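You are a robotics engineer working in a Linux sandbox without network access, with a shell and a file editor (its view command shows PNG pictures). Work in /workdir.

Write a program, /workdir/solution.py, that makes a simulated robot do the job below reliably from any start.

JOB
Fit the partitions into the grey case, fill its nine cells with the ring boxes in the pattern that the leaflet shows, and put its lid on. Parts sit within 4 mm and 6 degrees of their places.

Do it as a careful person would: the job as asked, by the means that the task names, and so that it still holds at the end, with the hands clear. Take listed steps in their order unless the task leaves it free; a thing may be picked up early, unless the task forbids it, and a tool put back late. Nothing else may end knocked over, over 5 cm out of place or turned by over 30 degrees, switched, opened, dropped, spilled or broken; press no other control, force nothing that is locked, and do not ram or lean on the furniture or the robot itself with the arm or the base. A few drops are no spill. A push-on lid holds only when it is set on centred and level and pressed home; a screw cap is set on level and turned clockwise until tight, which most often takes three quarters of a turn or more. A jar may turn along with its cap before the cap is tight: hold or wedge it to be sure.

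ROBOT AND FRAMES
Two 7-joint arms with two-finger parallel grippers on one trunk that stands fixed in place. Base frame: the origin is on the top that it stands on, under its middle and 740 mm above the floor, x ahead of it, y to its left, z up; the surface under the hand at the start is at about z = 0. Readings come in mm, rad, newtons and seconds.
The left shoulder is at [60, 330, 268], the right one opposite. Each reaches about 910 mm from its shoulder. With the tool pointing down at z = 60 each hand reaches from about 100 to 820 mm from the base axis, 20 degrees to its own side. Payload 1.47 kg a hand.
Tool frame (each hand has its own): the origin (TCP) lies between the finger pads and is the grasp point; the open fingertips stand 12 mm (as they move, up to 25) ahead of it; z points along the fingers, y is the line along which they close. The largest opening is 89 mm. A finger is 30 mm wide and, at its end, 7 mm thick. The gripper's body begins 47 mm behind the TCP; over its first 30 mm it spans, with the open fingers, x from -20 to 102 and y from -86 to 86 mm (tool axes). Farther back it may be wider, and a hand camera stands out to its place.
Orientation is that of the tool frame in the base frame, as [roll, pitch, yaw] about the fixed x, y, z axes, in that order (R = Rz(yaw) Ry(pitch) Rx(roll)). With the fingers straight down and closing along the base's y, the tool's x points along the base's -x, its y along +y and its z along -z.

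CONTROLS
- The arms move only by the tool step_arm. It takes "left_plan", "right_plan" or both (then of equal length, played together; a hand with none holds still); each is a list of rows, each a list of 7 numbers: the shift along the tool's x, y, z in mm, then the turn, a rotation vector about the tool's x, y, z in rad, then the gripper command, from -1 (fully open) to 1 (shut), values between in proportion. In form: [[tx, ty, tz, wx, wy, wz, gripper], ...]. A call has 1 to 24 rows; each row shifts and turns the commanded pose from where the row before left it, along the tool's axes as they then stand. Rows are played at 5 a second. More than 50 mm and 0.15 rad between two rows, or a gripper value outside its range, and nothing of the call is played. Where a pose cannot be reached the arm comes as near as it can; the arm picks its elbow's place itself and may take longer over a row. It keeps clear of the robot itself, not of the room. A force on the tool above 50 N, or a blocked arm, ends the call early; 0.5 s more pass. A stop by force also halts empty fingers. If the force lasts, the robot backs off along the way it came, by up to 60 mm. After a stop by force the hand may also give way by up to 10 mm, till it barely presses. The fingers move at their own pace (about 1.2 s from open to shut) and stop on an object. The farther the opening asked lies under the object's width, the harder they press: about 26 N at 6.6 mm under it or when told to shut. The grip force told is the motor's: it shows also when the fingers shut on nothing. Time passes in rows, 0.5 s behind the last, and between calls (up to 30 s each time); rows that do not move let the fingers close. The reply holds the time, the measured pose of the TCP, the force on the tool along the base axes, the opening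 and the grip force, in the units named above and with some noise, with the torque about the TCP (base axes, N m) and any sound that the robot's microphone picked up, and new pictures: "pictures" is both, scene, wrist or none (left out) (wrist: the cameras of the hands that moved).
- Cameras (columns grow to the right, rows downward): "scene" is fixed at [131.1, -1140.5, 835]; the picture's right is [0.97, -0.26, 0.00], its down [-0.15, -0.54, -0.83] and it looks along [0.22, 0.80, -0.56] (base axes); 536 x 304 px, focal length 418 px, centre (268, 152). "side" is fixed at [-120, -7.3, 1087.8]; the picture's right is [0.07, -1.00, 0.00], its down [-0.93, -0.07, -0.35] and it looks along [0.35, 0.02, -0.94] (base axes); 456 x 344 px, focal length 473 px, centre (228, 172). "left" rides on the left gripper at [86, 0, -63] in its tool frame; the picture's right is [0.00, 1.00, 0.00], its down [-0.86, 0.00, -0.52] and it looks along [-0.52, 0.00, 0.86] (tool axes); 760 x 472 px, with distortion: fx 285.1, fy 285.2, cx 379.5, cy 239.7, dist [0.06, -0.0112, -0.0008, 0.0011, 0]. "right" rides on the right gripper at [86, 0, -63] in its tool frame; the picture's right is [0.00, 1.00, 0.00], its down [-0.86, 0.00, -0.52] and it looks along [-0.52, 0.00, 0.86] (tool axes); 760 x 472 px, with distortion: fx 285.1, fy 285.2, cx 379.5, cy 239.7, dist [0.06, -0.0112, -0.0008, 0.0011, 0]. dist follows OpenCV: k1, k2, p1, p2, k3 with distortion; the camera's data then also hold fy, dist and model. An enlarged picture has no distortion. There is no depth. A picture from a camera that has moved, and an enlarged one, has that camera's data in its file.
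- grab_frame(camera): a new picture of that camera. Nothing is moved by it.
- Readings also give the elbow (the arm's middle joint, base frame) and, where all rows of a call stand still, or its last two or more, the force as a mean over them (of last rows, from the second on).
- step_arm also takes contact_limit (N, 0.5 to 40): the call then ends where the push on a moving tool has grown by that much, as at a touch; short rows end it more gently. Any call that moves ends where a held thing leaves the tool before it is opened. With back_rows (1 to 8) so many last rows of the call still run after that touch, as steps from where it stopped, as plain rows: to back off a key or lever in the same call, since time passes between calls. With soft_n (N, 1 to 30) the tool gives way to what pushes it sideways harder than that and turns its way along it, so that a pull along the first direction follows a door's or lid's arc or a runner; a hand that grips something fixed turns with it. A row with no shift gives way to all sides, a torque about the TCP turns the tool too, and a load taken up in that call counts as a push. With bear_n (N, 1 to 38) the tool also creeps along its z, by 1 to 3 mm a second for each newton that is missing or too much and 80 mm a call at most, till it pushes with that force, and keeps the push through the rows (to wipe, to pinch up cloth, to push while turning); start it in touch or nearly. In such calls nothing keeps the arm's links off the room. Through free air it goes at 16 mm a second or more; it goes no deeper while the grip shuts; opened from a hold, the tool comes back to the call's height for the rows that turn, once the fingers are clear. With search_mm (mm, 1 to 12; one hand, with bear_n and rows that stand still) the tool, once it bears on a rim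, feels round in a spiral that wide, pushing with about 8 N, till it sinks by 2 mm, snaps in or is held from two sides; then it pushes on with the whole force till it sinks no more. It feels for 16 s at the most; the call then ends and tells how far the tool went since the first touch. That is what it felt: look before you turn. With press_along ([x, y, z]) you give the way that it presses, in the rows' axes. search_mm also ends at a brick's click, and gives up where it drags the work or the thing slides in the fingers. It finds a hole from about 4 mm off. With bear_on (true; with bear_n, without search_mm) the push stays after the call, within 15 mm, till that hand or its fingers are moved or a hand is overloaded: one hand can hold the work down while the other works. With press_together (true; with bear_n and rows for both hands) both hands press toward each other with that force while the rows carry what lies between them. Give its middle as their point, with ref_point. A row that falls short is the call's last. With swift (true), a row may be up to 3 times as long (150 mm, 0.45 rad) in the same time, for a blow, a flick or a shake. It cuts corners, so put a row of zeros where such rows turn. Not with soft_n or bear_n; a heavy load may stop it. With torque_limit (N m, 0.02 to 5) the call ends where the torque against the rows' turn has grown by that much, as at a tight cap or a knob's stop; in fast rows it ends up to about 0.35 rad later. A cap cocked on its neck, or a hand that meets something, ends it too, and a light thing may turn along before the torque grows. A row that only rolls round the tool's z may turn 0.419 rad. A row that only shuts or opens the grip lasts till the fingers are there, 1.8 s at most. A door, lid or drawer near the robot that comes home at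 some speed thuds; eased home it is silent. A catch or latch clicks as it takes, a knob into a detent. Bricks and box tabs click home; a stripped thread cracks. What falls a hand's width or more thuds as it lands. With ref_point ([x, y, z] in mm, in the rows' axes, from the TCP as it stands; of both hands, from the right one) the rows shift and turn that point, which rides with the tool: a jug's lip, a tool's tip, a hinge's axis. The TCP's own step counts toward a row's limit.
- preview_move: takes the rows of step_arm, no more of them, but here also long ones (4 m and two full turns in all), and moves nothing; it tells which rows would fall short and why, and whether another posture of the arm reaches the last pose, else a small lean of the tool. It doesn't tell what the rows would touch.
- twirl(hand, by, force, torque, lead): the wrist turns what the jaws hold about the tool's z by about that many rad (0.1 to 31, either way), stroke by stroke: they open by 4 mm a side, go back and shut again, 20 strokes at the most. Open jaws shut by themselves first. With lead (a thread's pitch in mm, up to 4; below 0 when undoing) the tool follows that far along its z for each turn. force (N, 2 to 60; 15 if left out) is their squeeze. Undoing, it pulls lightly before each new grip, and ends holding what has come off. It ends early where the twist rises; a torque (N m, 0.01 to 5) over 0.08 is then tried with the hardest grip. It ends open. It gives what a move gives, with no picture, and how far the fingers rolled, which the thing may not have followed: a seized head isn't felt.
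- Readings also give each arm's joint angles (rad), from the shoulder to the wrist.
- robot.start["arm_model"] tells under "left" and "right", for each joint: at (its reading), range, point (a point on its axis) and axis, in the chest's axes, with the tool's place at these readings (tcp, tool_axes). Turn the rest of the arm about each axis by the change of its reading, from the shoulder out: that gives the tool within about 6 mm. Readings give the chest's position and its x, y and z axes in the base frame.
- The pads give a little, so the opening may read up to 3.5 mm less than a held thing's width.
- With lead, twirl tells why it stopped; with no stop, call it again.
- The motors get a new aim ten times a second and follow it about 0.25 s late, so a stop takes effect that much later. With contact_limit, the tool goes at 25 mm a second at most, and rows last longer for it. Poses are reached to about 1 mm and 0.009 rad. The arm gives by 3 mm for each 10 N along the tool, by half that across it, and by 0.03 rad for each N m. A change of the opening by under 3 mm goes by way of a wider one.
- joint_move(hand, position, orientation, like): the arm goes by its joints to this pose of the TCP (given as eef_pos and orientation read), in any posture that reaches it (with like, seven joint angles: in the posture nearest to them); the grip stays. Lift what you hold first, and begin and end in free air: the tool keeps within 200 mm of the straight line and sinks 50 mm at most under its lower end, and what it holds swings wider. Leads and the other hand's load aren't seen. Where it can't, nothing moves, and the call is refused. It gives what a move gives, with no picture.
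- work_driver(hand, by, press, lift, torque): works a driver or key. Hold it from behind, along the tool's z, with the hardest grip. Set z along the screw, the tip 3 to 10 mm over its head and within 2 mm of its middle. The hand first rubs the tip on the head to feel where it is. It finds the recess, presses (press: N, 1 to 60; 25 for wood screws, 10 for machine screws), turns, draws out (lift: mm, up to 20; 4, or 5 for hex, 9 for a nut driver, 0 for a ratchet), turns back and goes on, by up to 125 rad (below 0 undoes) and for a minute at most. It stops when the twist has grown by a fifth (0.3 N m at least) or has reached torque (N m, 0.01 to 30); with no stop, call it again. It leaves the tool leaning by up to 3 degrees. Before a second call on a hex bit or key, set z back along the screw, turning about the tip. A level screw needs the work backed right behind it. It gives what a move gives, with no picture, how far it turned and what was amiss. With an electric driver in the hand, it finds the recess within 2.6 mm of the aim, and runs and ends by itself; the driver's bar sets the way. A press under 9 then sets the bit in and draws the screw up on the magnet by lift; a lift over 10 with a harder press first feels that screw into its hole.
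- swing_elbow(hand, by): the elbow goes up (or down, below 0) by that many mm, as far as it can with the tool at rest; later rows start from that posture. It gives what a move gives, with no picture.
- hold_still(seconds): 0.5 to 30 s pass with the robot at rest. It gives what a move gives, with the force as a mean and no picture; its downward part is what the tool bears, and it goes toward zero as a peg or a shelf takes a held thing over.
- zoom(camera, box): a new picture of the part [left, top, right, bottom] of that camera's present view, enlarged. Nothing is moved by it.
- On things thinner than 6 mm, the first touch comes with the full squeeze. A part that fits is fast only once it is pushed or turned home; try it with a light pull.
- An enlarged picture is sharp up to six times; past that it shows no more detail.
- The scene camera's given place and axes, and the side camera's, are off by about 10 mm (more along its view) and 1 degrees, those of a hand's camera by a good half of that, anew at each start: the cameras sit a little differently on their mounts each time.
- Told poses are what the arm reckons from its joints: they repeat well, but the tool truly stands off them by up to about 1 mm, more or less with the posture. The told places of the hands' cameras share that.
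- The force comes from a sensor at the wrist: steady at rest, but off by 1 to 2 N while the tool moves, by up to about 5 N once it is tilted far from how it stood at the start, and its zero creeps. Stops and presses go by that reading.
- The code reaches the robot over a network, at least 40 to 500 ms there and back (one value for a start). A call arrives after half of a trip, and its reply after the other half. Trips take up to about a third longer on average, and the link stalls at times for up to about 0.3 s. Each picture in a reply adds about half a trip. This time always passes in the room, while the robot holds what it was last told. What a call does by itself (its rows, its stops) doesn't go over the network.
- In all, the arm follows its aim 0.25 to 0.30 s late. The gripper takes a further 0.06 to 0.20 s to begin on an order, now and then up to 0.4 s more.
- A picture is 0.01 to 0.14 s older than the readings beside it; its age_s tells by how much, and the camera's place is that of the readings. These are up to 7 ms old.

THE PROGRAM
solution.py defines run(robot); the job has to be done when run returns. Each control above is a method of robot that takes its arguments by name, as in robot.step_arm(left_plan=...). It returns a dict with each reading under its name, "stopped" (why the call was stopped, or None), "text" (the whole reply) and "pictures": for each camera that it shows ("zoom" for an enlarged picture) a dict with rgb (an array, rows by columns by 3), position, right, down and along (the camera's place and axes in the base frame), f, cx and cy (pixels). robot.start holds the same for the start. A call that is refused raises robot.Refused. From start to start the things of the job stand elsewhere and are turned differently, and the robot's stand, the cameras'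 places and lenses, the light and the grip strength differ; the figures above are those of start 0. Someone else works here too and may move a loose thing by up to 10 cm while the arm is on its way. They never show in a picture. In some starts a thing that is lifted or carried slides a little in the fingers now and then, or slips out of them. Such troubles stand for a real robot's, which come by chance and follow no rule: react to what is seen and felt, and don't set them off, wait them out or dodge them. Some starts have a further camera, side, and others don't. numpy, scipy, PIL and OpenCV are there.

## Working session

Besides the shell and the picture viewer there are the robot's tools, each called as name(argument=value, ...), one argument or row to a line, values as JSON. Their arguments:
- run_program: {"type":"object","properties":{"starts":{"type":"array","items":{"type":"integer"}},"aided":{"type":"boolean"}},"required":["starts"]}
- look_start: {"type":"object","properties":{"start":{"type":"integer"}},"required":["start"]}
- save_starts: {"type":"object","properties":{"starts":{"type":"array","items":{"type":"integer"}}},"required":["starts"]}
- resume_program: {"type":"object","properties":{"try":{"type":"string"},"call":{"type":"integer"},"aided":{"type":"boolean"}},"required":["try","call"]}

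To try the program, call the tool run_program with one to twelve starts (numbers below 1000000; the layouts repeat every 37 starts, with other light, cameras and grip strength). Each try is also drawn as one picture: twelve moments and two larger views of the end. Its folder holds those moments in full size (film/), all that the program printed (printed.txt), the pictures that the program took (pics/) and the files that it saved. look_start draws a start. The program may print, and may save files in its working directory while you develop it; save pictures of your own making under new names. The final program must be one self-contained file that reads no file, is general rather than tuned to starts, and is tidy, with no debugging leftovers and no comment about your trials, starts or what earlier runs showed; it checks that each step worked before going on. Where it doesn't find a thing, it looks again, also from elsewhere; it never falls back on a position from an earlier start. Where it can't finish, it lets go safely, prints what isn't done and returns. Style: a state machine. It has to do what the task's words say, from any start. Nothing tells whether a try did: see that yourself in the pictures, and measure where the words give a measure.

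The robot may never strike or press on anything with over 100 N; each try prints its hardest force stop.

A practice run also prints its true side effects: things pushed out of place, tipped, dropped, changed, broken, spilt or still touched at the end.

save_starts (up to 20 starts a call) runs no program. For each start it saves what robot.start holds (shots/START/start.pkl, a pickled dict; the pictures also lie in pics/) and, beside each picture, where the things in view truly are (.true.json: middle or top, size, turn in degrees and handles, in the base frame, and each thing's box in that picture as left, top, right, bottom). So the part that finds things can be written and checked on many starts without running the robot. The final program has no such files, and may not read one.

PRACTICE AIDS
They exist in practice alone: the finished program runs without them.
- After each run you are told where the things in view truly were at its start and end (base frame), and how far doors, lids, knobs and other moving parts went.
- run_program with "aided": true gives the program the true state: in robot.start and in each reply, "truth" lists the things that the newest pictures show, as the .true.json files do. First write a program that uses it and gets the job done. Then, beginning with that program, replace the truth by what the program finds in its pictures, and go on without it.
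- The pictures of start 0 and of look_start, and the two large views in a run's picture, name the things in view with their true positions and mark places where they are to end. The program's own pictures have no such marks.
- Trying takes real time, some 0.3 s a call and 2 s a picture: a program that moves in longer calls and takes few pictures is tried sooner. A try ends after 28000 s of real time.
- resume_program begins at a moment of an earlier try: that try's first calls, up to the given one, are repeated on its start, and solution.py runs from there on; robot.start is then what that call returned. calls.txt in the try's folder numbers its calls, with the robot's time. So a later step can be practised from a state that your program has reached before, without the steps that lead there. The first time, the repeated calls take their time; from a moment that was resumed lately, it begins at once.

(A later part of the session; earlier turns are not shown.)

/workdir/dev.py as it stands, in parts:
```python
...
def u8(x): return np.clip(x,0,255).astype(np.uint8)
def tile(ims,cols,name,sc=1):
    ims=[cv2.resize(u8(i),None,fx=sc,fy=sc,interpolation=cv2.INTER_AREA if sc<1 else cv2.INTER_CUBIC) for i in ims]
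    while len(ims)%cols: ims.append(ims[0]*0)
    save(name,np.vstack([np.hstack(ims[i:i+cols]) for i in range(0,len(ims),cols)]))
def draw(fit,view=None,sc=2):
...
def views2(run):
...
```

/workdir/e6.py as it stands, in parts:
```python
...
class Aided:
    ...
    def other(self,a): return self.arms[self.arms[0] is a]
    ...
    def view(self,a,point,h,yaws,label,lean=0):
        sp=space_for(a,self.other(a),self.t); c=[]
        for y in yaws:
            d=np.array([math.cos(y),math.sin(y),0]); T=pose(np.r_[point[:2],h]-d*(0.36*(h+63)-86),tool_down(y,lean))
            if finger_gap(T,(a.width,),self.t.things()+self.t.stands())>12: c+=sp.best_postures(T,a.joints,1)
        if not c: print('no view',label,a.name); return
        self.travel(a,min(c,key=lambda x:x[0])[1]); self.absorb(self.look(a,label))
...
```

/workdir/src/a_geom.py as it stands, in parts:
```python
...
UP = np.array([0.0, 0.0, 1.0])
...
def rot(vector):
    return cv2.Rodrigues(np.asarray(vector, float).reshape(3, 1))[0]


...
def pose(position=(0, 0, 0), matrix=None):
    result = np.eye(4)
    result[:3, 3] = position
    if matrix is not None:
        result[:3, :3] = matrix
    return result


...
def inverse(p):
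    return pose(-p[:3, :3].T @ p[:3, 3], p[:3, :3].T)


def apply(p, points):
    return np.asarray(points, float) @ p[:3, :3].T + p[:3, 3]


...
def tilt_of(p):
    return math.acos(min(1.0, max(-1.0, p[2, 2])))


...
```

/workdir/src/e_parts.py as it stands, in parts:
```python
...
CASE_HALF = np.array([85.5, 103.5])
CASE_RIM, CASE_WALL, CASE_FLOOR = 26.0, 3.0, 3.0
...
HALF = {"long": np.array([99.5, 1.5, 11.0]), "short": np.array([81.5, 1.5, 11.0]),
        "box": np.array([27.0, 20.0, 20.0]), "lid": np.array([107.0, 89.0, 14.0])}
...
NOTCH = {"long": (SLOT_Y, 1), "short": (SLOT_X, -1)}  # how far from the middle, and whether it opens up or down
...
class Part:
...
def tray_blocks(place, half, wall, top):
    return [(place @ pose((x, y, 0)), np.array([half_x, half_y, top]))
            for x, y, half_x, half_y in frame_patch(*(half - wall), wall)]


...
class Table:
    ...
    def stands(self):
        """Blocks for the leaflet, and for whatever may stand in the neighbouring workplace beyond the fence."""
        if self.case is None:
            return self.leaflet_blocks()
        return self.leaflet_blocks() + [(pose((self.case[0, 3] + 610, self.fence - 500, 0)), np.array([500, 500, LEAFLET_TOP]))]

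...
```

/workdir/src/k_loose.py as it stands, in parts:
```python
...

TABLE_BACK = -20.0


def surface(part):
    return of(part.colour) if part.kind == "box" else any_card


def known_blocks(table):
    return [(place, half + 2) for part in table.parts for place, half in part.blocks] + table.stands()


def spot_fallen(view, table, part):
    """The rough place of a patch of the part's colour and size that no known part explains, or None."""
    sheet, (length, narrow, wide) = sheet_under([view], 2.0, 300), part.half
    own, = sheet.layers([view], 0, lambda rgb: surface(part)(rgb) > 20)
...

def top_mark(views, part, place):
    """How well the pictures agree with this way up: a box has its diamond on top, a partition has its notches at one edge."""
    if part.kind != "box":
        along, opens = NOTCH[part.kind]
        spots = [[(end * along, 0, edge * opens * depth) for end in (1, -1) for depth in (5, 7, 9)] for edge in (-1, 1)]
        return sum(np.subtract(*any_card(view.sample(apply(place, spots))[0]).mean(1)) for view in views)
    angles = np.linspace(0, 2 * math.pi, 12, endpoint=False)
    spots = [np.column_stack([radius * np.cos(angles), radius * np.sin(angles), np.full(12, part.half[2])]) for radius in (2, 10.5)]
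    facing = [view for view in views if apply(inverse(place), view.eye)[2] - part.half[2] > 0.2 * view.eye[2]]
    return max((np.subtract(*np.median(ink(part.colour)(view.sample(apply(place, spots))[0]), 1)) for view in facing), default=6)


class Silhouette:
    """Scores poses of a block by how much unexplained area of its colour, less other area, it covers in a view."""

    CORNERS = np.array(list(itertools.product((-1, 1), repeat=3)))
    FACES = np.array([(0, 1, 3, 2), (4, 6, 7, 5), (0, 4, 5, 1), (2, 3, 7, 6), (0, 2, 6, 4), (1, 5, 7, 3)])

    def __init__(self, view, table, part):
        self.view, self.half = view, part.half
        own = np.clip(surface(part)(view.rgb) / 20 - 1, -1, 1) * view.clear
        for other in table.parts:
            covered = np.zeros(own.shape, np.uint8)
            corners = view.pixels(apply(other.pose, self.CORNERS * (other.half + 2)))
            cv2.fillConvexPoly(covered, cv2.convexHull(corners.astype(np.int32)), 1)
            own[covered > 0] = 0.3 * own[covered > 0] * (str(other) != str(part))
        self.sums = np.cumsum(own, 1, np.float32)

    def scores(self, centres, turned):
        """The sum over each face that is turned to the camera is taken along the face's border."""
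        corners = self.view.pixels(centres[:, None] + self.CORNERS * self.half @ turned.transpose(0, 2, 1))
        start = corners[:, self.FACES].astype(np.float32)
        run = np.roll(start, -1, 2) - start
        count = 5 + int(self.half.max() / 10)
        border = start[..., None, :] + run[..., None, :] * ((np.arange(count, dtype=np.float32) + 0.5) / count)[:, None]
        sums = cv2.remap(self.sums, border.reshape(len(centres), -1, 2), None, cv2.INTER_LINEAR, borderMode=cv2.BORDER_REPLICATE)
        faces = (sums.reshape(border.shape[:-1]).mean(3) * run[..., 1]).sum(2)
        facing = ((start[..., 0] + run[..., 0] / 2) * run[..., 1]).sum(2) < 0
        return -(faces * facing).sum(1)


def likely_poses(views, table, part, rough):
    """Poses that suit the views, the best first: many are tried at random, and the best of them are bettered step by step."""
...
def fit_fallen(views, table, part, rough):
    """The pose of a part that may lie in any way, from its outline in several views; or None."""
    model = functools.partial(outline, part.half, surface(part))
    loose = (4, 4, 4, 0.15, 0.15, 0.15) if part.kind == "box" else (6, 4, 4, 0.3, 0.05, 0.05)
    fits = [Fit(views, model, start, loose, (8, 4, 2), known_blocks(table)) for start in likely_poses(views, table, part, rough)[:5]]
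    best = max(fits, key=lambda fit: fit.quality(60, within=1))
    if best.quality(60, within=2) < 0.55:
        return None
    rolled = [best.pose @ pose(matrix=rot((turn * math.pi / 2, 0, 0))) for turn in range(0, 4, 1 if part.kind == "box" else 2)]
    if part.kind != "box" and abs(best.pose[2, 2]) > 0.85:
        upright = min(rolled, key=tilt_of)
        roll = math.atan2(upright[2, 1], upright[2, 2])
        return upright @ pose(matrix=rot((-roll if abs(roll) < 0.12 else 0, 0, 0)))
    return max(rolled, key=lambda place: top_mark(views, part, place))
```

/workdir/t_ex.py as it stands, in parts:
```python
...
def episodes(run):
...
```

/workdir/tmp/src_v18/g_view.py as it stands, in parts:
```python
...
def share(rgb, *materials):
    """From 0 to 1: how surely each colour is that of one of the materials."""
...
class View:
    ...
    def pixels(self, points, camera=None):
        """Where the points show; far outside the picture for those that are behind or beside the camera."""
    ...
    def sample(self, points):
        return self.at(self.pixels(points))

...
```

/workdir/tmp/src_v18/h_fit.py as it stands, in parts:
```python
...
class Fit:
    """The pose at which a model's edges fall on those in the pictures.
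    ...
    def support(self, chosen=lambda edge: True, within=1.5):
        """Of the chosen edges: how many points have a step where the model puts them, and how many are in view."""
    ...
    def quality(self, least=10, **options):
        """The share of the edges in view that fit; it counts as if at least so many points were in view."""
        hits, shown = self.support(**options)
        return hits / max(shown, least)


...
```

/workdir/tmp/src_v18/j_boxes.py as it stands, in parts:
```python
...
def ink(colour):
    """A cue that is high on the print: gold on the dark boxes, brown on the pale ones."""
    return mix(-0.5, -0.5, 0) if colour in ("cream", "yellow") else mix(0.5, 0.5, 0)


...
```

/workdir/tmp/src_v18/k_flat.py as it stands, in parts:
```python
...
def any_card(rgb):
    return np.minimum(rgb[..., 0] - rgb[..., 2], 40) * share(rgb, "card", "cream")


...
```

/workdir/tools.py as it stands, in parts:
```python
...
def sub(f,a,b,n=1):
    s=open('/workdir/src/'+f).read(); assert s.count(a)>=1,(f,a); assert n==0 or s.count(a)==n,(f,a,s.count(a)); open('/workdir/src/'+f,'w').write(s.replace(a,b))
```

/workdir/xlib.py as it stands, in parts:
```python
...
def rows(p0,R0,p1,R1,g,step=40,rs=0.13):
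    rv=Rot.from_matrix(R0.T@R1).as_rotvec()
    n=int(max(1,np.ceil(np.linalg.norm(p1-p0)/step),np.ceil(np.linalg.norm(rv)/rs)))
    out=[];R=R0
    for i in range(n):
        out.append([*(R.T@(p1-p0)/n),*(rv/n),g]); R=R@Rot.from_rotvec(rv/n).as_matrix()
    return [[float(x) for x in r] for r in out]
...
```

View /workdir/tmp/h.png

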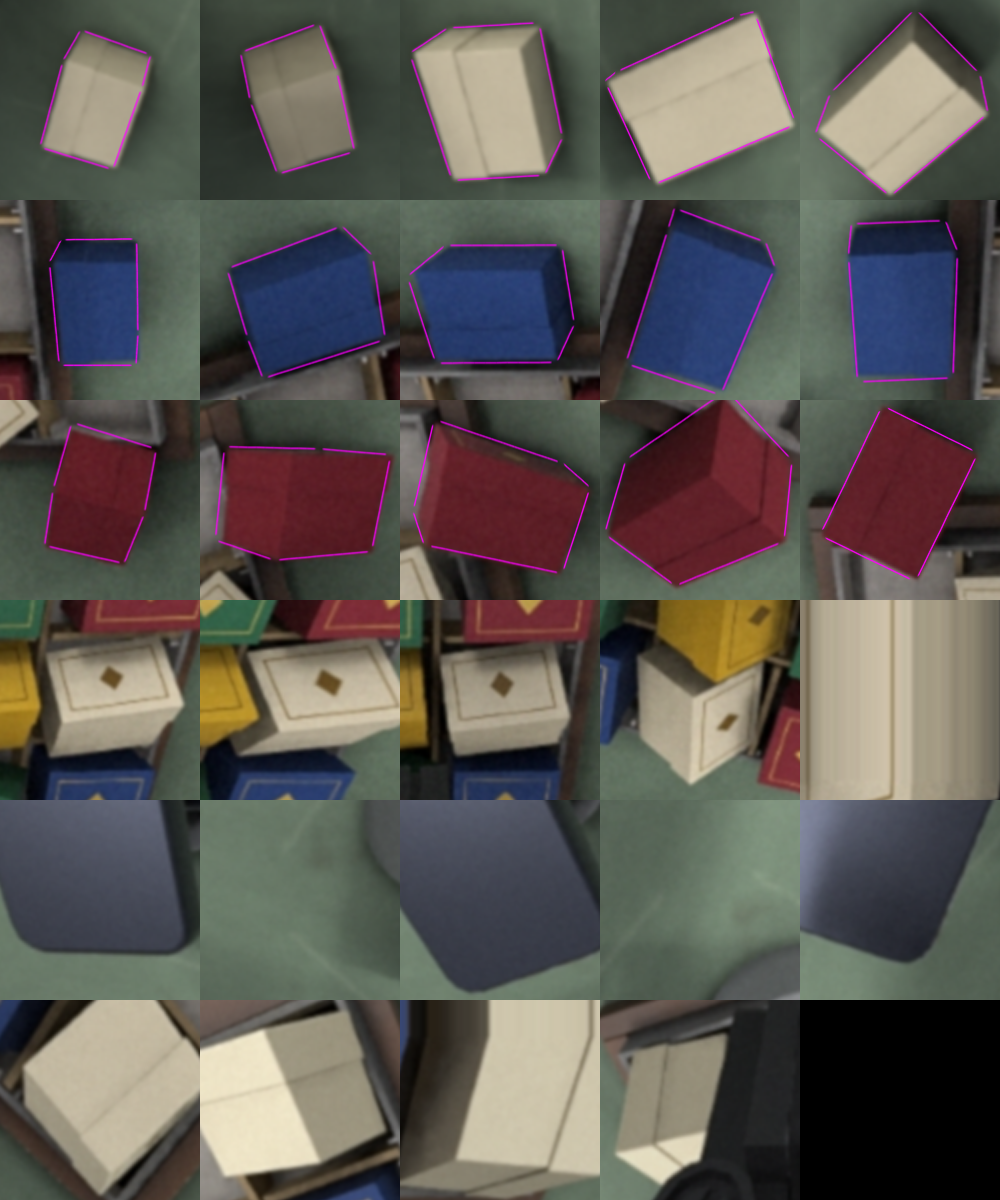

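```bash
cd /workdir && cat > t_seam.py <<'E'
from dev import *
prof={}
for run in ('035_start0','035_start6','033_start190'):
    L=views2(run)
    for r in L:
        if not r or r['state'] not in ('approach','reach'): continue
        v=r['view']()
        for k,c,p in r['known']:
            if k!='box' or tilt_of(p)>0.05 or p[2,3]>21: continue
            eye=apply(inverse(p),v.eye)
            if np.linalg.norm(eye)>220: continue
            for ax in (0,1):
                for s in (1,-1):
                    if s*eye[ax]-HALF['box'][ax]>0.35*np.linalg.norm(eye):
                        zs=np.arange(-18,18.1,0.5); t=np.linspace(-14,14,15)
                        pts=np.zeros((len(zs),15,3)); pts[...,2]=zs[:,None]; pts[...,1-ax]=t; pts[...,ax]=s*HALF['box'][ax]
                        col,cl=v.sample(apply(p,pts))
                        if cl.all() and share(col,c).mean()>0.8:
                            l=np.log(col.sum(2)+10).mean(1)
                            d=(l[:-10]+l[10:])/2-l[5:-5]
                            prof.setdefault(c,[]).append((zs[5:-5][d.argmax()],d.max(),np.sort(d)[len(d)//2]))
for c,a in prof.items():
    a=np.array(a); print(c,len(a),np.percentile(a[:,0],[10,25,50,75,90]),np.percentile(a[:,1]*100,[10,50,90]))
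E
python t_seam.py
```

```text
blue 11 [-15.5 -15.5 -15.5 -15.  -13.5] [ 6.92 17.1  28.85]
green 8 [-15.5  -15.5  -15.5  -15.12  -8.3 ] [ 8.4  16.35 23.72]
red 9 [-15.5 -15.5 -15.5 -15.5   6.3] [ 4.53 14.2  32.64]
yellow 5 [ 4.   4.   4.5  5.5 11.5] [ 2.22  6.55 15.91]
cream 9 [3.5 4.  4.5 5.  5.5] [2.54 3.5  7.42]
```

```bash
cd /workdir && sed -i 's/zs=np.arange(-18,18.1,0.5)/zs=np.arange(-12,14.1,0.5)/; s/l=np.log(col.sum(2)+10).mean(1)/l=np.log(col.sum(2)+10).mean(1)/; s/d=(l\[:-10\]+l\[10:\])\/2-l\[5:-5\]/d=np.minimum(l[:-10],l[10:])-l[5:-5]/' t_seam.py && python t_seam.py
```

```text
blue 12 [1.1  2.   2.75 3.25 4.  ] [-1.62  1.43  3.33]
green 9 [-0.4  1.5  2.   4.5  5.1] [-0.25  1.17  5.35]
red 9 [-0.3  1.   3.5  4.   9.8] [-0.01  0.72  2.12]
yellow 7 [2.3  3.   4.   4.25 4.9 ] [-0.45  1.98  9.39]
cream 11 [-2.    2.25  4.    4.5   5.  ] [0.17 1.07 4.66]
```

```bash
cd /workdir && cat tools.py | head -30 && python - <<'E'
from tools import *
old=open('src/k_loose.py').read()
a=old.index('def top_mark'); b=old.index('class Silhouette')
new='''def notch_mark(view, part, place):
    """How well the picture agrees with this way up for a partition, which has its notches at one edge."""
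    along, opens = NOTCH[part.kind]
    spots = [[(end * along, 0, edge * opens * depth) for end in (1, -1) for depth in (5, 7, 9)] for edge in (-1, 1)]
    return np.subtract(*any_card(view.sample(apply(place, spots))[0]).mean(1))


def top_mark(view, part, place):
    """How well the picture agrees with this way up for a box, which has a diamond on top and a seam round its upper half."""
    eye, score = apply(inverse(place), view.eye), 0.0
    facing = np.abs(eye) - part.half > 0.2 * np.linalg.norm(eye)
    if facing[2] and eye[2] > 0:
        angles = np.linspace(0, 2 * math.pi, 12, endpoint=False)
        spots = [np.column_stack([radius * np.cos(angles), radius * np.sin(angles), np.full(12, part.half[2])]) for radius in (2, 10.5)]
        colours, clear = view.sample(apply(place, spots))
        score += clear.all() * (min(30, np.subtract(*np.median(ink(part.colour)(colours), 1))) - 4)
    for axis in np.flatnonzero(facing[:2]):
        across, along = np.eye(3)[[axis, 1 - axis]] * part.half
        line = np.sign(eye[axis]) * across + np.linspace(-0.7, 0.7, 20)[:, None] * along
        colours, clear = view.sample(apply(place, line + UP * (BOX_SEAM + np.arange(-4.5, 4.6, 0.5))[:, None, None]))
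        shade = 100 * np.log(colours.sum(2) + 10).mean(1)
        score += clear.all() * np.clip((np.minimum(shade[:-10], shade[10:]) - shade[5:-5]).max() - 0.5, -0.5, 5)
    return score


'''
s=old[:a]+new+old[b:]
s=s.replace("    return max(rolled, key=lambda place: top_mark(views, part, place))","    mark = top_mark if part.kind == \"box\" else notch_mark\n    return max(rolled, key=lambda place: sum(mark(view, part, place) for view in views))")
s=s.replace("TABLE_BACK = -20.0\n","TABLE_BACK = -20.0\nBOX_SEAM = 4.0\n")
open('src/k_loose.py','w').write(s)
E
cat > t_ex2.py <<'E'
from t_ex import *
# cache of fits for the top_mark study
import pickle
out=[]
for run in sys.argv[1:]:
    for e in episodes(run):
        if e['part'].kind!='box' or e['truth'] is None: continue
        V=[r['view']() for r in e['L']]
        p=fit_fallen(V,e['table'],e['part'],e['rough']); x=e['truth']
        if p is None or np.linalg.norm(p[:3,3]-x['centre'])>6: print(run,e['i'],e['part'],'no fit'); continue
        rolled=[p@pose(matrix=rot((t*math.pi/2,0,0))) for t in range(4)]
        print(run,e['i'],e['part'],'true tilt',x['tilt'],[(round(math.degrees(tilt_of(q))),round(sum(top_mark(v,e['part'],q) for v in V),1)) for q in rolled])
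E
(python t_ex2.py 034_start0 035_start0 035_start6 > tmp/a.txt &  python t_ex2.py 034_start6 036_start0 036_start6 > tmp/b.txt; wait); cat tmp/a.txt tmp/b.txt | sed 's/np.float..//g'
```

```text
import pickle, json, glob, numpy as np, cv2
def load(i):
    s=pickle.load(open(f'/workdir/shots/{i}/start.pkl','rb'))
    th={}
    T=[]
    for f in glob.glob(f'/workdir/shots/{i}/pics/*.true.json'):
        for t in json.load(open(f))['things']:
            k=(t['name'],tuple(t['centre']))
            if k not in th:
                th[k]=t; T.append(t)
    return s,T
def save(name,rgb):
    cv2.imwrite('/workdir/tmp/'+name, cv2.cvtColor(np.ascontiguousarray(rgb),cv2.COLOR_RGB2BGR))
def proj(cam,P):
    P=np.asarray(P,float); d=P-np.asarray(cam['position'])
    z=d@np.asarray(cam['along']); z=np.where(z<1,np.nan,z)
    x=d@np.asarray(cam['right'])/z; y=d@np.asarray(cam['down'])/z
    if 'dist' in cam:
        k1,k2,p1,p2,k3=cam['dist']; r2=x*x+y*y; r2=np.where(r2>3.2,np.nan,r2); k=1+k1*r2+k2*r2**2+k3*r2**3
        x,y=x*k+2*p1*x*y+p2*(r2+2*x*x), y*k+p1*(r2+2*y*y)+2*p2*x*y
    return np.stack([cam['f']*x+cam['cx'],cam.get('fy',cam['f'])*y+cam['cy']],-1)
def warp(cam,O,U,V,w,h):
    u,v=np.meshgrid(np.arange(w),np.arange(h))
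    P=np.asarray(O)+u[...,None]*np.asarray(U)+v[...,None]*np.asarray(V)
    q=np.nan_to_num(proj(cam,P),nan=-10).astype(np.float32)
    return cv2.remap(cam['rgb'],q[...,0],q[...,1],cv2.INTER_CUBIC)
def pic(path):
    c=json.load(open(path+'.json')); c['rgb']=cv2.cvtColor(cv2.imread(path+'.png'),cv2.COLOR_BGR2RGB)
    for k in ('position','right','down','along'): c[k]=np.array(c[k])
    return c
034_start0 29 green ring box true tilt 90 [(91, (57.3)), (91, (-10.1)), (89, (-0.6)), (89, (-5.6))]
034_start0 54 yellow ring box true tilt 90 [(89, (26.9)), (178, (-2.0)), (91, (-10.6)), (2, (-16.8))]
034_start0 63 cream ring box true tilt 90 [(90, (31.4)), (1, (-25.3)), (90, (-5.7)), (179, (-2.5))]
034_start0 78 blue ring box true tilt 90 [(92, (15.6)), (3, (-25.1)), (88, (-10.6)), (177, (-2.5))]
035_start0 29 green ring box true tilt 90 [(90, (47.4)), (178, (-2.0)), (90, (0.9)), (2, (-15.1))]
035_start0 49 cream ring box true tilt 90 [(88, (54.6)), (178, (-3.0)), (92, (-4.1)), (2, (-20.4))]
035_start0 87 blue ring box no fit
035_start0 93 blue ring box true tilt 90 [(90, (70.1)), (90, (-2.8)), (90, (-2.2)), (90, (-5.4))]
035_start6 26 green ring box true tilt 90 [(92, (67.8)), (2, (-22.1)), (88, (-14.7)), (178, (-2.5))]
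035_start6 54 yellow ring box true tilt 90 [(89, (42.1)), (90, (-6.5)), (91, (-6.9)), (90, (-3.6))]
035_start6 71 red ring box true tilt 90 [(89, (44.5)), (3, (-24.2)), (91, (-7.0)), (177, (-1.3))]
035_start6 87 blue ring box true tilt 90 [(91, (40.1)), (179, (-2.0)), (89, (-1.4)), (1, (-19.0))]
034_start6 29 green ring box true tilt 90 [(90, (63.9)), (0, (-25.8)), (90, (-11.2)), (180, (-2.5))]
036_start0 22 blue ring box true tilt 90 [(90, (55.9)), (1, (-23.2)), (90, (-11.1)), (179, (-3.5))]
036_start0 36 green ring box true tilt 30 [(35, (130.4)), (95, (-2.4)), (145, (-1.5)), (85, (-3.0))]
036_start0 54 cream ring box true tilt 50 [(50, (131.5)), (105, (-4.0)), (130, (-2.5)), (75, (-2.8))]
036_start0 78 cream ring box true tilt 90 [(90, (73.3)), (174, (-3.0)), (90, (-3.3)), (6, (-17.4))]
036_start0 85 cream ring box true tilt 50 [(49, (102.1)), (49, (-13.5)), (131, (-2.0)), (131, (-3.0))]
036_start0 85 red ring box true tilt 103 [(102, (29.2)), (30, (-17.0)), (78, (-5.9)), (150, (-0.5))]
036_start0 92 red ring box true tilt 90 [(89, (30.9)), (93, (-18.2)), (91, (-3.0)), (87, (-1.8))]
036_start0 119 blue ring box true tilt 58 [(59, (126.8)), (91, (-9.2)), (121, (-0.2)), (89, (-10.4))]
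036_start0 119 cream ring box no fit
036_start0 141 cream ring box true tilt 31 [(32, (126.4)), (90, (-8.7)), (148, (-4.0)), (90, (-11.4))]
036_start0 149 cream ring box true tilt 31 [(32, (126.3)), (92, (-13.9)), (148, (-4.5)), (88, (-9.4))]
036_start6 28 blue ring box no fit
036_start6 54 cream ring box true tilt 90 [(83, (52.1)), (34, (-20.2)), (97, (-3.9)), (146, (-3.0))]
036_start6 59 cream ring box true tilt 90 [(89, (70.4)), (33, (-14.8)), (91, (-6.6)), (147, (2.1))]
036_start6 66 cream ring box true tilt 90 [(90, (28.4)), (147, (-0.9)), (90, (-3.1)), (33, (-16.7))]
036_start6 66 yellow ring box true tilt 90 [(88, (66.5)), (86, (-5.4)), (92, (-2.1)), (94, (-10.7))]
036_start6 86 cream ring box true tilt 90 [(89, (71.4)), (32, (-18.3)), (91, (-3.3)), (148, (-1.8))]
036_start6 99 cream ring box true tilt 90 [(87, (94.6)), (150, (-1.3)), (93, (-3.4)), (30, (-20.4))]
036_start6 111 cream ring box no fit
036_start6 111 red ring box no fit
036_start6 116 red ring box true tilt 90 [(89, (70.0)), (91, (-3.5)), (91, (-1.4)), (89, (-9.1))]
036_start6 131 cream ring box true tilt 90 [(149, (6.2)), (59, (2.9)), (31, (-13.4)), (121, (-1.3))]
036_start6 131 green ring box true tilt 135 [(133, (30.2)), (79, (-6.0)), (47, (-19.9)), (101, (-5.3))]
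036_start6 137 blue ring box true tilt 66 [(67, (76.0)), (134, (-2.3)), (113, (-1.9)), (46, (-22.9))]
036_start6 137 cream ring box no fit
036_start6 137 green ring box true tilt 178 [(178, (-1.4)), (89, (-6.0)), (2, (-17.4)), (91, (-1.6))]
036_start6 157 blue ring box true tilt 90 [(90, (70.4)), (30, (-26.3)), (90, (-13.2)), (150, (-3.0))]
036_start6 164 blue ring box true tilt 90 [(90, (77.9)), (30, (-27.1)), (90, (-9.4)), (150, (-3.5))]
036_start6 164 cream ring box true tilt 90 [(85, (52.2)), (7, (-12.1)), (95, (-8.3)), (173, (6.8))]
036_start6 164 green ring box true tilt 151 [(149, (13.7)), (90, (-5.5)), (31, (-19.1)), (90, (-12.3))]
036_start6 179 green ring box true tilt 151 [(148, (26.6)), (94, (-13.0)), (32, (-19.8)), (86, (-12.6))]
036_start6 186 cream ring box no fit
036_start6 186 green ring box true tilt 90 [(91, (74.9)), (89, (-5.4)), (89, (-6.1)), (91, (-7.3))]
036_start6 198 cream ring box no fit
```

```bash
cd /workdir && cat > t_ex3.py <<'E'
from t_ex import *
ims=[]
for spec in sys.argv[1:]:
    run,idx=spec.split(':'); idx=[int(i) for i in idx.split(',')]
    for e in episodes(run):
        if e['i'] not in idx or e['part'].colour not in ('cream',) and run!='035_start0': continue
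        V=[r['view']() for r in e['L']]; part=e['part']; x=e['truth']
        P=likely_poses(V,e['table'],part,e['rough'])[:5]
        model = functools.partial(outline, part.half, surface(part))
        fits=[Fit(V,model,s,(4,4,4,.15,.15,.15),(8,4,2),known_blocks(e['table'])) for s in P]
        print(run,e['i'],part,x['centre'],x['tilt'],x['yaw'],'known',[(str(p)[:6],p.pose[:3,3].round()) for p in e['table'].parts if p.kind=='box' and np.linalg.norm(p.pose[:3,3]-x['centre'])<90])
        for s,f in zip(P,fits): print('   ',s[:3,3]-x['centre'],f.pose[:3,3]-x['centre'],f.support(within=1),f.support(within=2))
        f=max(fits,key=lambda f:f.quality(60,within=1))
        row=[]
        for v in V:
            im=draw(f,v); row.append(cv2.getRectSubPix(im,(240,240),tuple(map(float,v.pixels(np.array(x['centre'],float))*2))))
        ims+=row+[row[0]*0]*(5-len(row))
tile(ims,5,'h.png')
E
python t_ex3.py 036_start0:119 036_start6:111,137,186,198 035_start0:87
```

```text
036_start0 119 cream ring box [367.0, 56.0, 31.0] 55 -82.0 known [('blue r', array([423.,  56.,  23.])), ('yellow', array([356.,  -8.,  23.])), ('red ri', array([310.,  60.,  23.])), ('green ', array([312., -10.,  23.]))]
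    [-12.88   4.32   9.19] [-12.54   3.36   8.5 ] (45, 140) (55, 140)
    [-7.47  7.37  2.45] [-3.24  6.84 -0.01] (40, 154) (65, 154)
    [-11.59   3.11  10.24] [-7.56  4.02 11.74] (56, 207) (81, 207)
    [-7.61  9.63  1.56] [-8.14  4.7   3.83] (41, 138) (59, 138)
    [-8.09  7.33  5.62] [-2.66  4.33  1.24] (59, 141) (74, 141)
036_start6 111 cream ring box [308.0, 215.0, 34.0] 90 -87.0 known [('blue r', array([371., 206.,  23.]))]
    [-2.78 -5.27  0.77] [-4.11 -7.28 -1.65] (43, 153) (65, 153)
    [ 2.41 -2.04  2.04] [-0.73 -4.92  3.45] (49, 151) (66, 151)
    [ 2.05 -4.88 10.23] [ 1.9  -4.14 11.06] (29, 162) (42, 162)
    [-3.54  4.58 -0.06] [-3.36  0.66  2.16] (53, 158) (78, 158)
    [-0.27 -1.67 -3.45] [-1.43 -3.01  1.54] (32, 139) (49, 139)
036_start6 137 cream ring box [305.0, 208.0, 23.0] 90 -91.0 known []
    [ 12.68 -11.98  11.86] [  9.5  -11.38  11.53] (10, 145) (17, 145)
    [ 5.73 -5.86 10.17] [ 4.61 -2.79  6.94] (39, 142) (48, 142)
    [  5.29 -10.29  10.67] [ 2.9  -7.12  6.75] (30, 142) (43, 142)
    [18.92 -6.1  11.79] [21.08 -6.66 14.69] (13, 150) (16, 150)
    [ 15.13 -13.98  11.4 ] [ 10.81 -17.5   12.86] (18, 139) (20, 139)
036_start6 186 cream ring box [305.0, 209.0, 23.0] 90 -89.0 known []
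    [-10.79 -56.45  71.64] [-10.42 -59.37  74.2 ] (9, 64) (12, 64)
    [ -9.09 -53.41  66.29] [ -8.53 -56.29  69.09] (12, 63) (13, 63)
    [ -7.48 -45.33  62.4 ] [ -9.17 -44.17  61.75] (12, 56) (16, 56)
    [ -3.92 -50.01  64.4 ] [ -2.58 -45.29  56.56] (12, 74) (15, 74)
    [ -4.89 -40.7   57.32] [ -3.32 -37.09  53.81] (14, 67) (16, 67)
036_start6 198 cream ring box [305.0, 209.0, 23.0] 90 -89.0 known [('green ', array([310., 137.,  23.]))]
    [ 1.5   0.31 10.65] [1.37 0.73 8.82] (115, 247) (150, 247)
    [0.85 0.55 8.39] [1.49 0.44 8.84] (125, 253) (157, 253)
    [-0.91 -1.78 11.74] [ 0.78 -1.49  7.45] (115, 258) (171, 258)
    [-0.72  0.5   9.88] [0.18 0.45 7.61] (87, 246) (130, 246)
    [ 2.34 -3.31  4.74] [ 1.1  -3.09  4.77] (112, 250) (160, 250)
035_start0 87 blue ring box [235.0, -16.0, 20.0] 0 123.0 known [('green ', array([310., -12.,  23.]))]
    [ -7.27 -77.8   -0.74] [ -7.21 -77.83  -0.81] (238, 270) (259, 270)
    [ -7.18 -77.89  -0.61] [ -7.21 -77.83  -0.81] (239, 270) (260, 270)
    [ -7.18 -77.77  -0.59] [ -7.21 -77.83  -0.81] (238, 270) (259, 270)
    [ -7.31 -77.76  -0.65] [ -7.21 -77.83  -0.8 ] (237, 270) (258, 270)
    [ -7.26 -77.85  -0.54] [ -7.21 -77.83  -0.81] (238, 270) (259, 270)
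```

View /workdir/tmp/h.png

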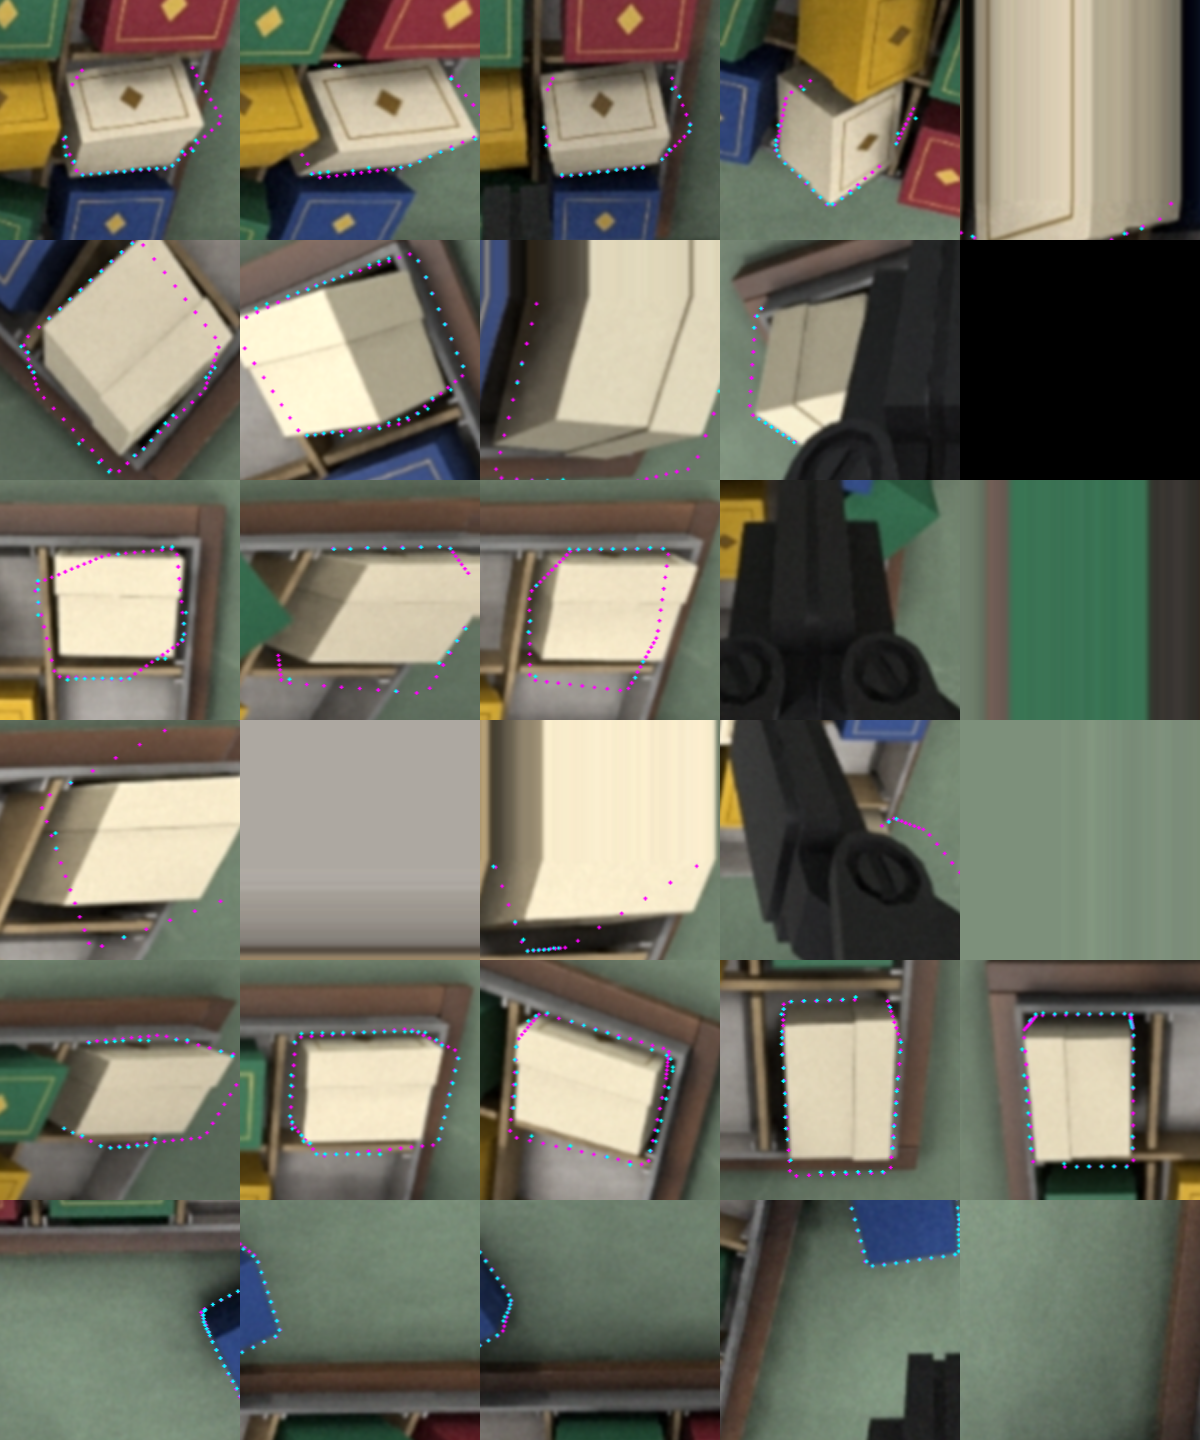

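```bash
cd /workdir && cat > t_ex4.py <<'E'
from t_ex import *
ims=[]
for run,i,c in (('036_start6',198,(305,209,23)),('036_start6',111,(308,215,34)),('036_start0',119,(367,56,31))):
    L=views2(run); rows=[[],[]]
    for r in L[i:i+4]:
        v=r['view'](); at=tuple(map(float,v.pixels(np.array(c,float))*2))
        big=lambda x: cv2.getRectSubPix(cv2.resize(u8(x),None,fx=2,fy=2,interpolation=cv2.INTER_CUBIC),(260,260),at)
        rows[0].append(big(v.rgb)); rows[1].append(big(np.repeat(surface(Part('box',None,'cream'))(v.rgb)[...,None]*6,3,2)))
    ims+=rows[0]+rows[1]
tile(ims,4,'h.png')
E
python t_ex4.py
```

```text
(no output)
```

View /workdir/tmp/h.png

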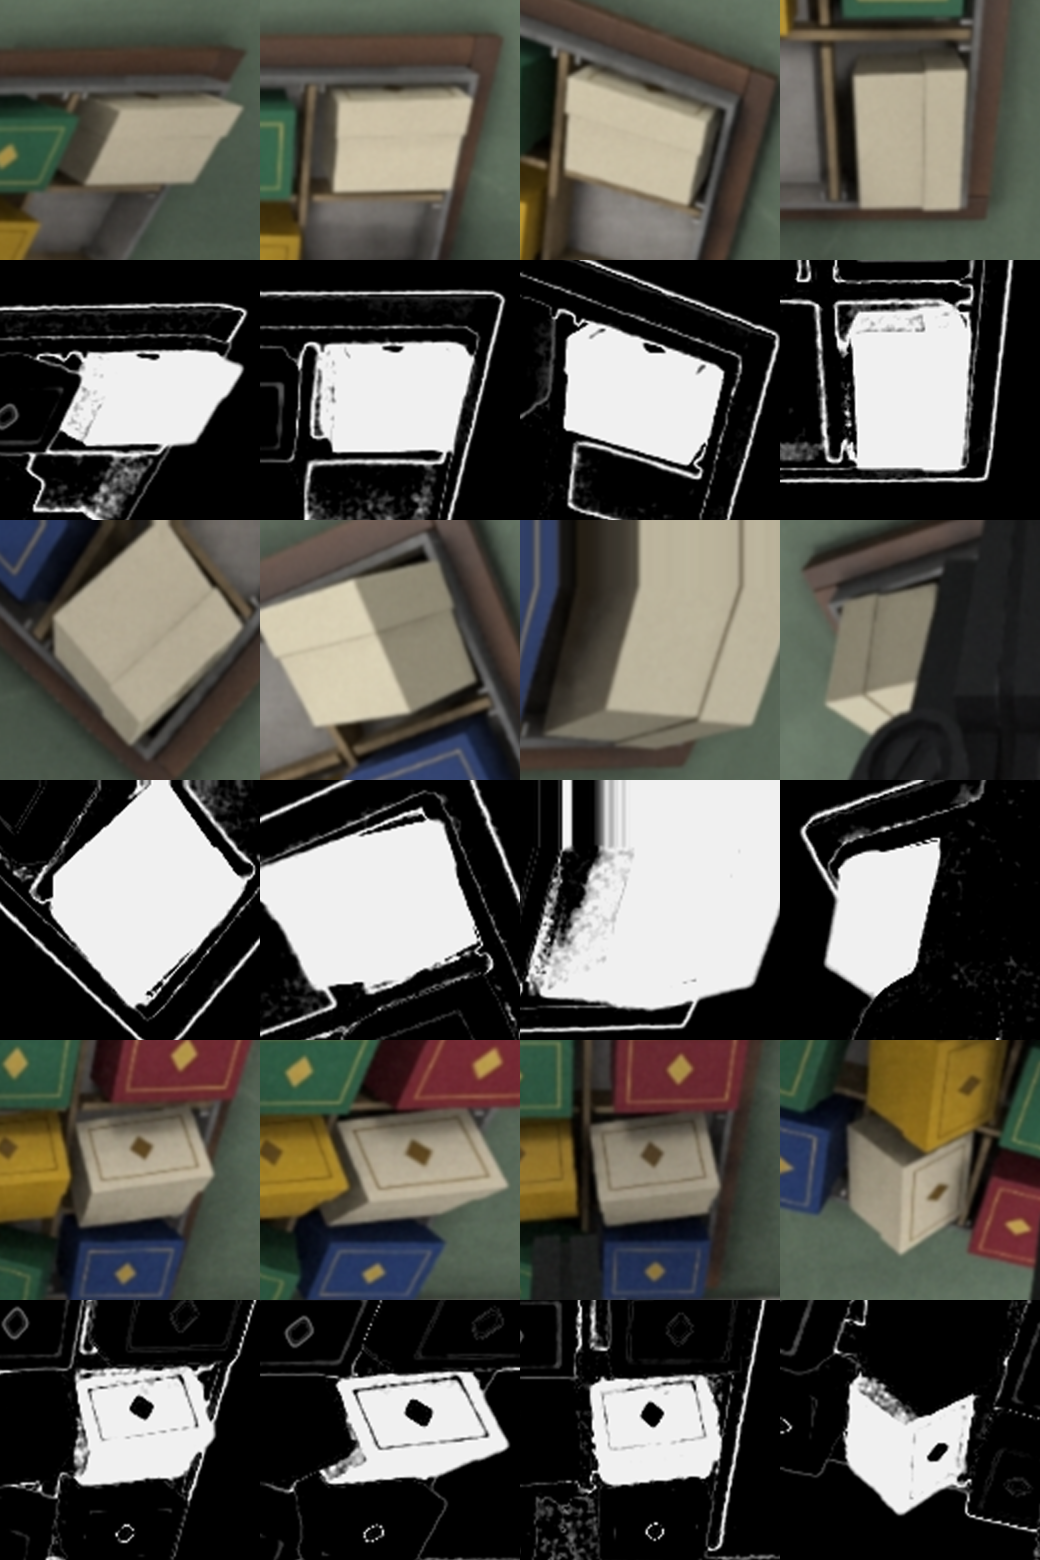

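```bash
cd /workdir && python - <<'E'
from tools import *
sub('k_loose.py','''    return [(place, half + 2) for part in table.parts for place, half in part.blocks] + table.stands()
''','''    return [(place, half + 2) for part in table.parts for place, half in part.blocks] + table.stands()


def case_walls(table):
    return tray_blocks(table.case, CASE_HALF, CASE_WALL, CASE_RIM)
''')
sub('k_loose.py','''        for other in table.parts:
            covered = np.zeros(own.shape, np.uint8)
            corners = view.pixels(apply(other.pose, self.CORNERS * (other.half + 2)))
            cv2.fillConvexPoly(covered, cv2.convexHull(corners.astype(np.int32)), 1)
            own[covered > 0] = 0.3 * own[covered > 0] * (str(other) != str(part))
''','''        others = [(other.pose, other.half + 2, str(other) != str(part)) for other in table.parts]
        for place, half, unlike in others + [(*wall, True) for wall in case_walls(table)]:
            covered = np.zeros(own.shape, np.uint8)
            corners = view.pixels(apply(place, self.CORNERS * half))
            cv2.fillConvexPoly(covered, cv2.convexHull(corners.astype(np.int32)), 1)
            own[covered > 0] = np.maximum(own[covered > 0], -0.15) * unlike
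''')
sub('k_loose.py','''(8, 4, 2), known_blocks(table)) for start''','''(8, 4, 2), known_blocks(table) + case_walls(table))
            for start''')
E
sed -i 's/known_blocks(e\[.table.\])) for s in P/known_blocks(e["table"])+case_walls(e["table"])) for s in P/' t_ex3.py; python t_ex3.py 036_start0:119,54,85,141 036_start6:111,137,198,131
```

```text
036_start0 54 cream ring box [369.0, 58.0, 41.0] 50 -59.0 known [('blue r', array([422.,  55.,  23.]))]
    [-3.91  0.32 -0.33] [-3.44 -0.   -2.52] (58, 239) (86, 239)
    [ 1.35  0.55 -1.34] [0.3  0.82 1.06] (105, 270) (142, 270)
    [-2.58  1.24 -4.34] [-2.66  0.28 -2.98] (54, 238) (80, 238)
    [-4.87  1.51  8.59] [-2.91  2.01  7.56] (58, 270) (85, 270)
    [-0.27  1.66  2.2 ] [-0.29  0.85 -0.28] (144, 266) (205, 266)
036_start0 85 cream ring box [366.0, 60.0, 40.0] 50 -78.0 known [('blue r', array([422.,  55.,  23.])), ('yellow', array([356.,  -8.,  23.]))]
    [ 0.39 -0.33 -2.22] [ 0.11  0.36 -0.48] (135, 213) (164, 213)
    [-0.53  1.79  5.03] [-0.04  0.42 -0.31] (140, 213) (168, 213)
    [ 0.8  -0.89 -2.54] [ 0.02  0.43 -0.39] (133, 213) (163, 213)
    [-0.18 -1.07  7.04] [ 0.09  0.27 -0.48] (143, 213) (173, 213)
    [ 0.12 -0.09  2.96] [ 0.01  0.4  -0.17] (138, 213) (172, 213)
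036_start0 119 cream ring box [367.0, 56.0, 31.0] 55 -82.0 known [('blue r', array([423.,  56.,  23.])), ('yellow', array([356.,  -8.,  23.])), ('red ri', array([310.,  60.,  23.])), ('green ', array([312., -10.,  23.]))]
    [-7.35  6.61  5.66] [-6.8   4.7   3.44] (41, 140) (53, 140)
    [-12.85   3.28  20.35] [-8.5   2.96 14.52] (58, 206) (85, 206)
    [-6.75  3.1   6.89] [-0.45  1.33 -0.75] (99, 139) (114, 139)
    [-5.52  6.16  6.59] [-1.56  3.67  0.47] (69, 147) (93, 147)
    [-5.37  7.61  3.74] [-0.76  3.88 -1.18] (63, 140) (88, 140)
036_start0 141 cream ring box [364.0, -86.0, 34.0] 31 -6.0 known [('red ri', array([423., -77.,  23.])), ('yellow', array([356.,  -8.,  23.])), ('blue r', array([311., -75.,  23.]))]
    [ 1.55 -0.13  4.7 ] [1.48 0.64 2.62] (81, 212) (118, 212)
    [ 1.04 -1.27  2.64] [0.45 0.65 0.41] (132, 190) (154, 190)
    [-0.11 -3.09  2.55] [0.41 0.24 0.63] (125, 189) (147, 189)
    [2.23 0.18 5.9 ] [0.41 0.33 0.69] (132, 189) (159, 189)
    [ 0.77 -1.01  1.75] [0.46 0.45 0.53] (130, 190) (158, 190)
036_start6 111 cream ring box [308.0, 215.0, 34.0] 90 -87.0 known [('blue r', array([371., 206.,  23.]))]
    [-1.84 -3.4  -0.84] [-2.72 -4.44  0.02] (42, 148) (58, 148)
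    [1.74 0.66 7.77] [ 1.28 -1.14  6.5 ] (49, 142) (60, 142)
    [ 0.65 -1.29  3.96] [ 0.53 -3.02 -1.72] (40, 128) (49, 128)
    [-4.52 -5.26  0.19] [-6.04 -3.86 -1.28] (30, 142) (42, 142)
    [ 0.57 -8.52  7.65] [ 1.55 -8.08  4.05] (41, 145) (51, 145)
036_start6 131 cream ring box [306.0, 208.0, 23.0] 90 -91.0 known [('blue r', array([362., 203.,  23.]))]
    [2.9  2.04 4.68] [ 4.36 -0.06  4.08] (75, 215) (102, 215)
    [ 2.16 -1.95  6.94] [ 3.77 -0.92  2.52] (44, 178) (71, 178)
    [2.46 1.29 5.56] [ 3.04 -0.54  2.87] (47, 190) (71, 190)
    [-1.76  0.89  5.43] [-3.59 -0.21  2.74] (132, 198) (146, 198)
    [-1.68  0.7   5.95] [-1.57  1.89  1.57] (105, 174) (124, 174)
036_start6 137 cream ring box [305.0, 208.0, 23.0] 90 -91.0 known []
    [10.1  -1.2   4.93] [ 7.78 -0.61  5.65] (31, 127) (40, 127)
    [10.72 -5.46  3.5 ] [ 6.14 -3.01  2.5 ] (15, 122) (23, 122)
    [  6.27 -10.47   5.63] [  5.57 -10.05   3.18] (35, 121) (42, 121)
    [ 8.81 -4.74  5.53] [ 6.6  -1.41  8.04] (33, 136) (47, 136)
    [ 6.3  -3.95  4.31] [ 5.22 -1.85  2.42] (50, 123) (60, 123)
036_start6 198 cream ring box [305.0, 209.0, 23.0] 90 -89.0 known [('green ', array([310., 137.,  23.]))]
    [-2.17 -2.35 11.82] [-1.63 -0.31  2.33] (112, 197) (134, 197)
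    [0.03 2.72 6.35] [ 1.56 -0.86  1.46] (107, 175) (129, 175)
    [-3.57 -2.08 11.24] [-1.11 -2.06  7.92] (98, 234) (141, 234)
    [ 1.95 -1.15 16.14] [ 0.4  -2.76 10.87] (83, 236) (112, 236)
    [-0.47 -1.66  8.08] [ 1.56 -2.23  6.29] (79, 218) (118, 218)
```

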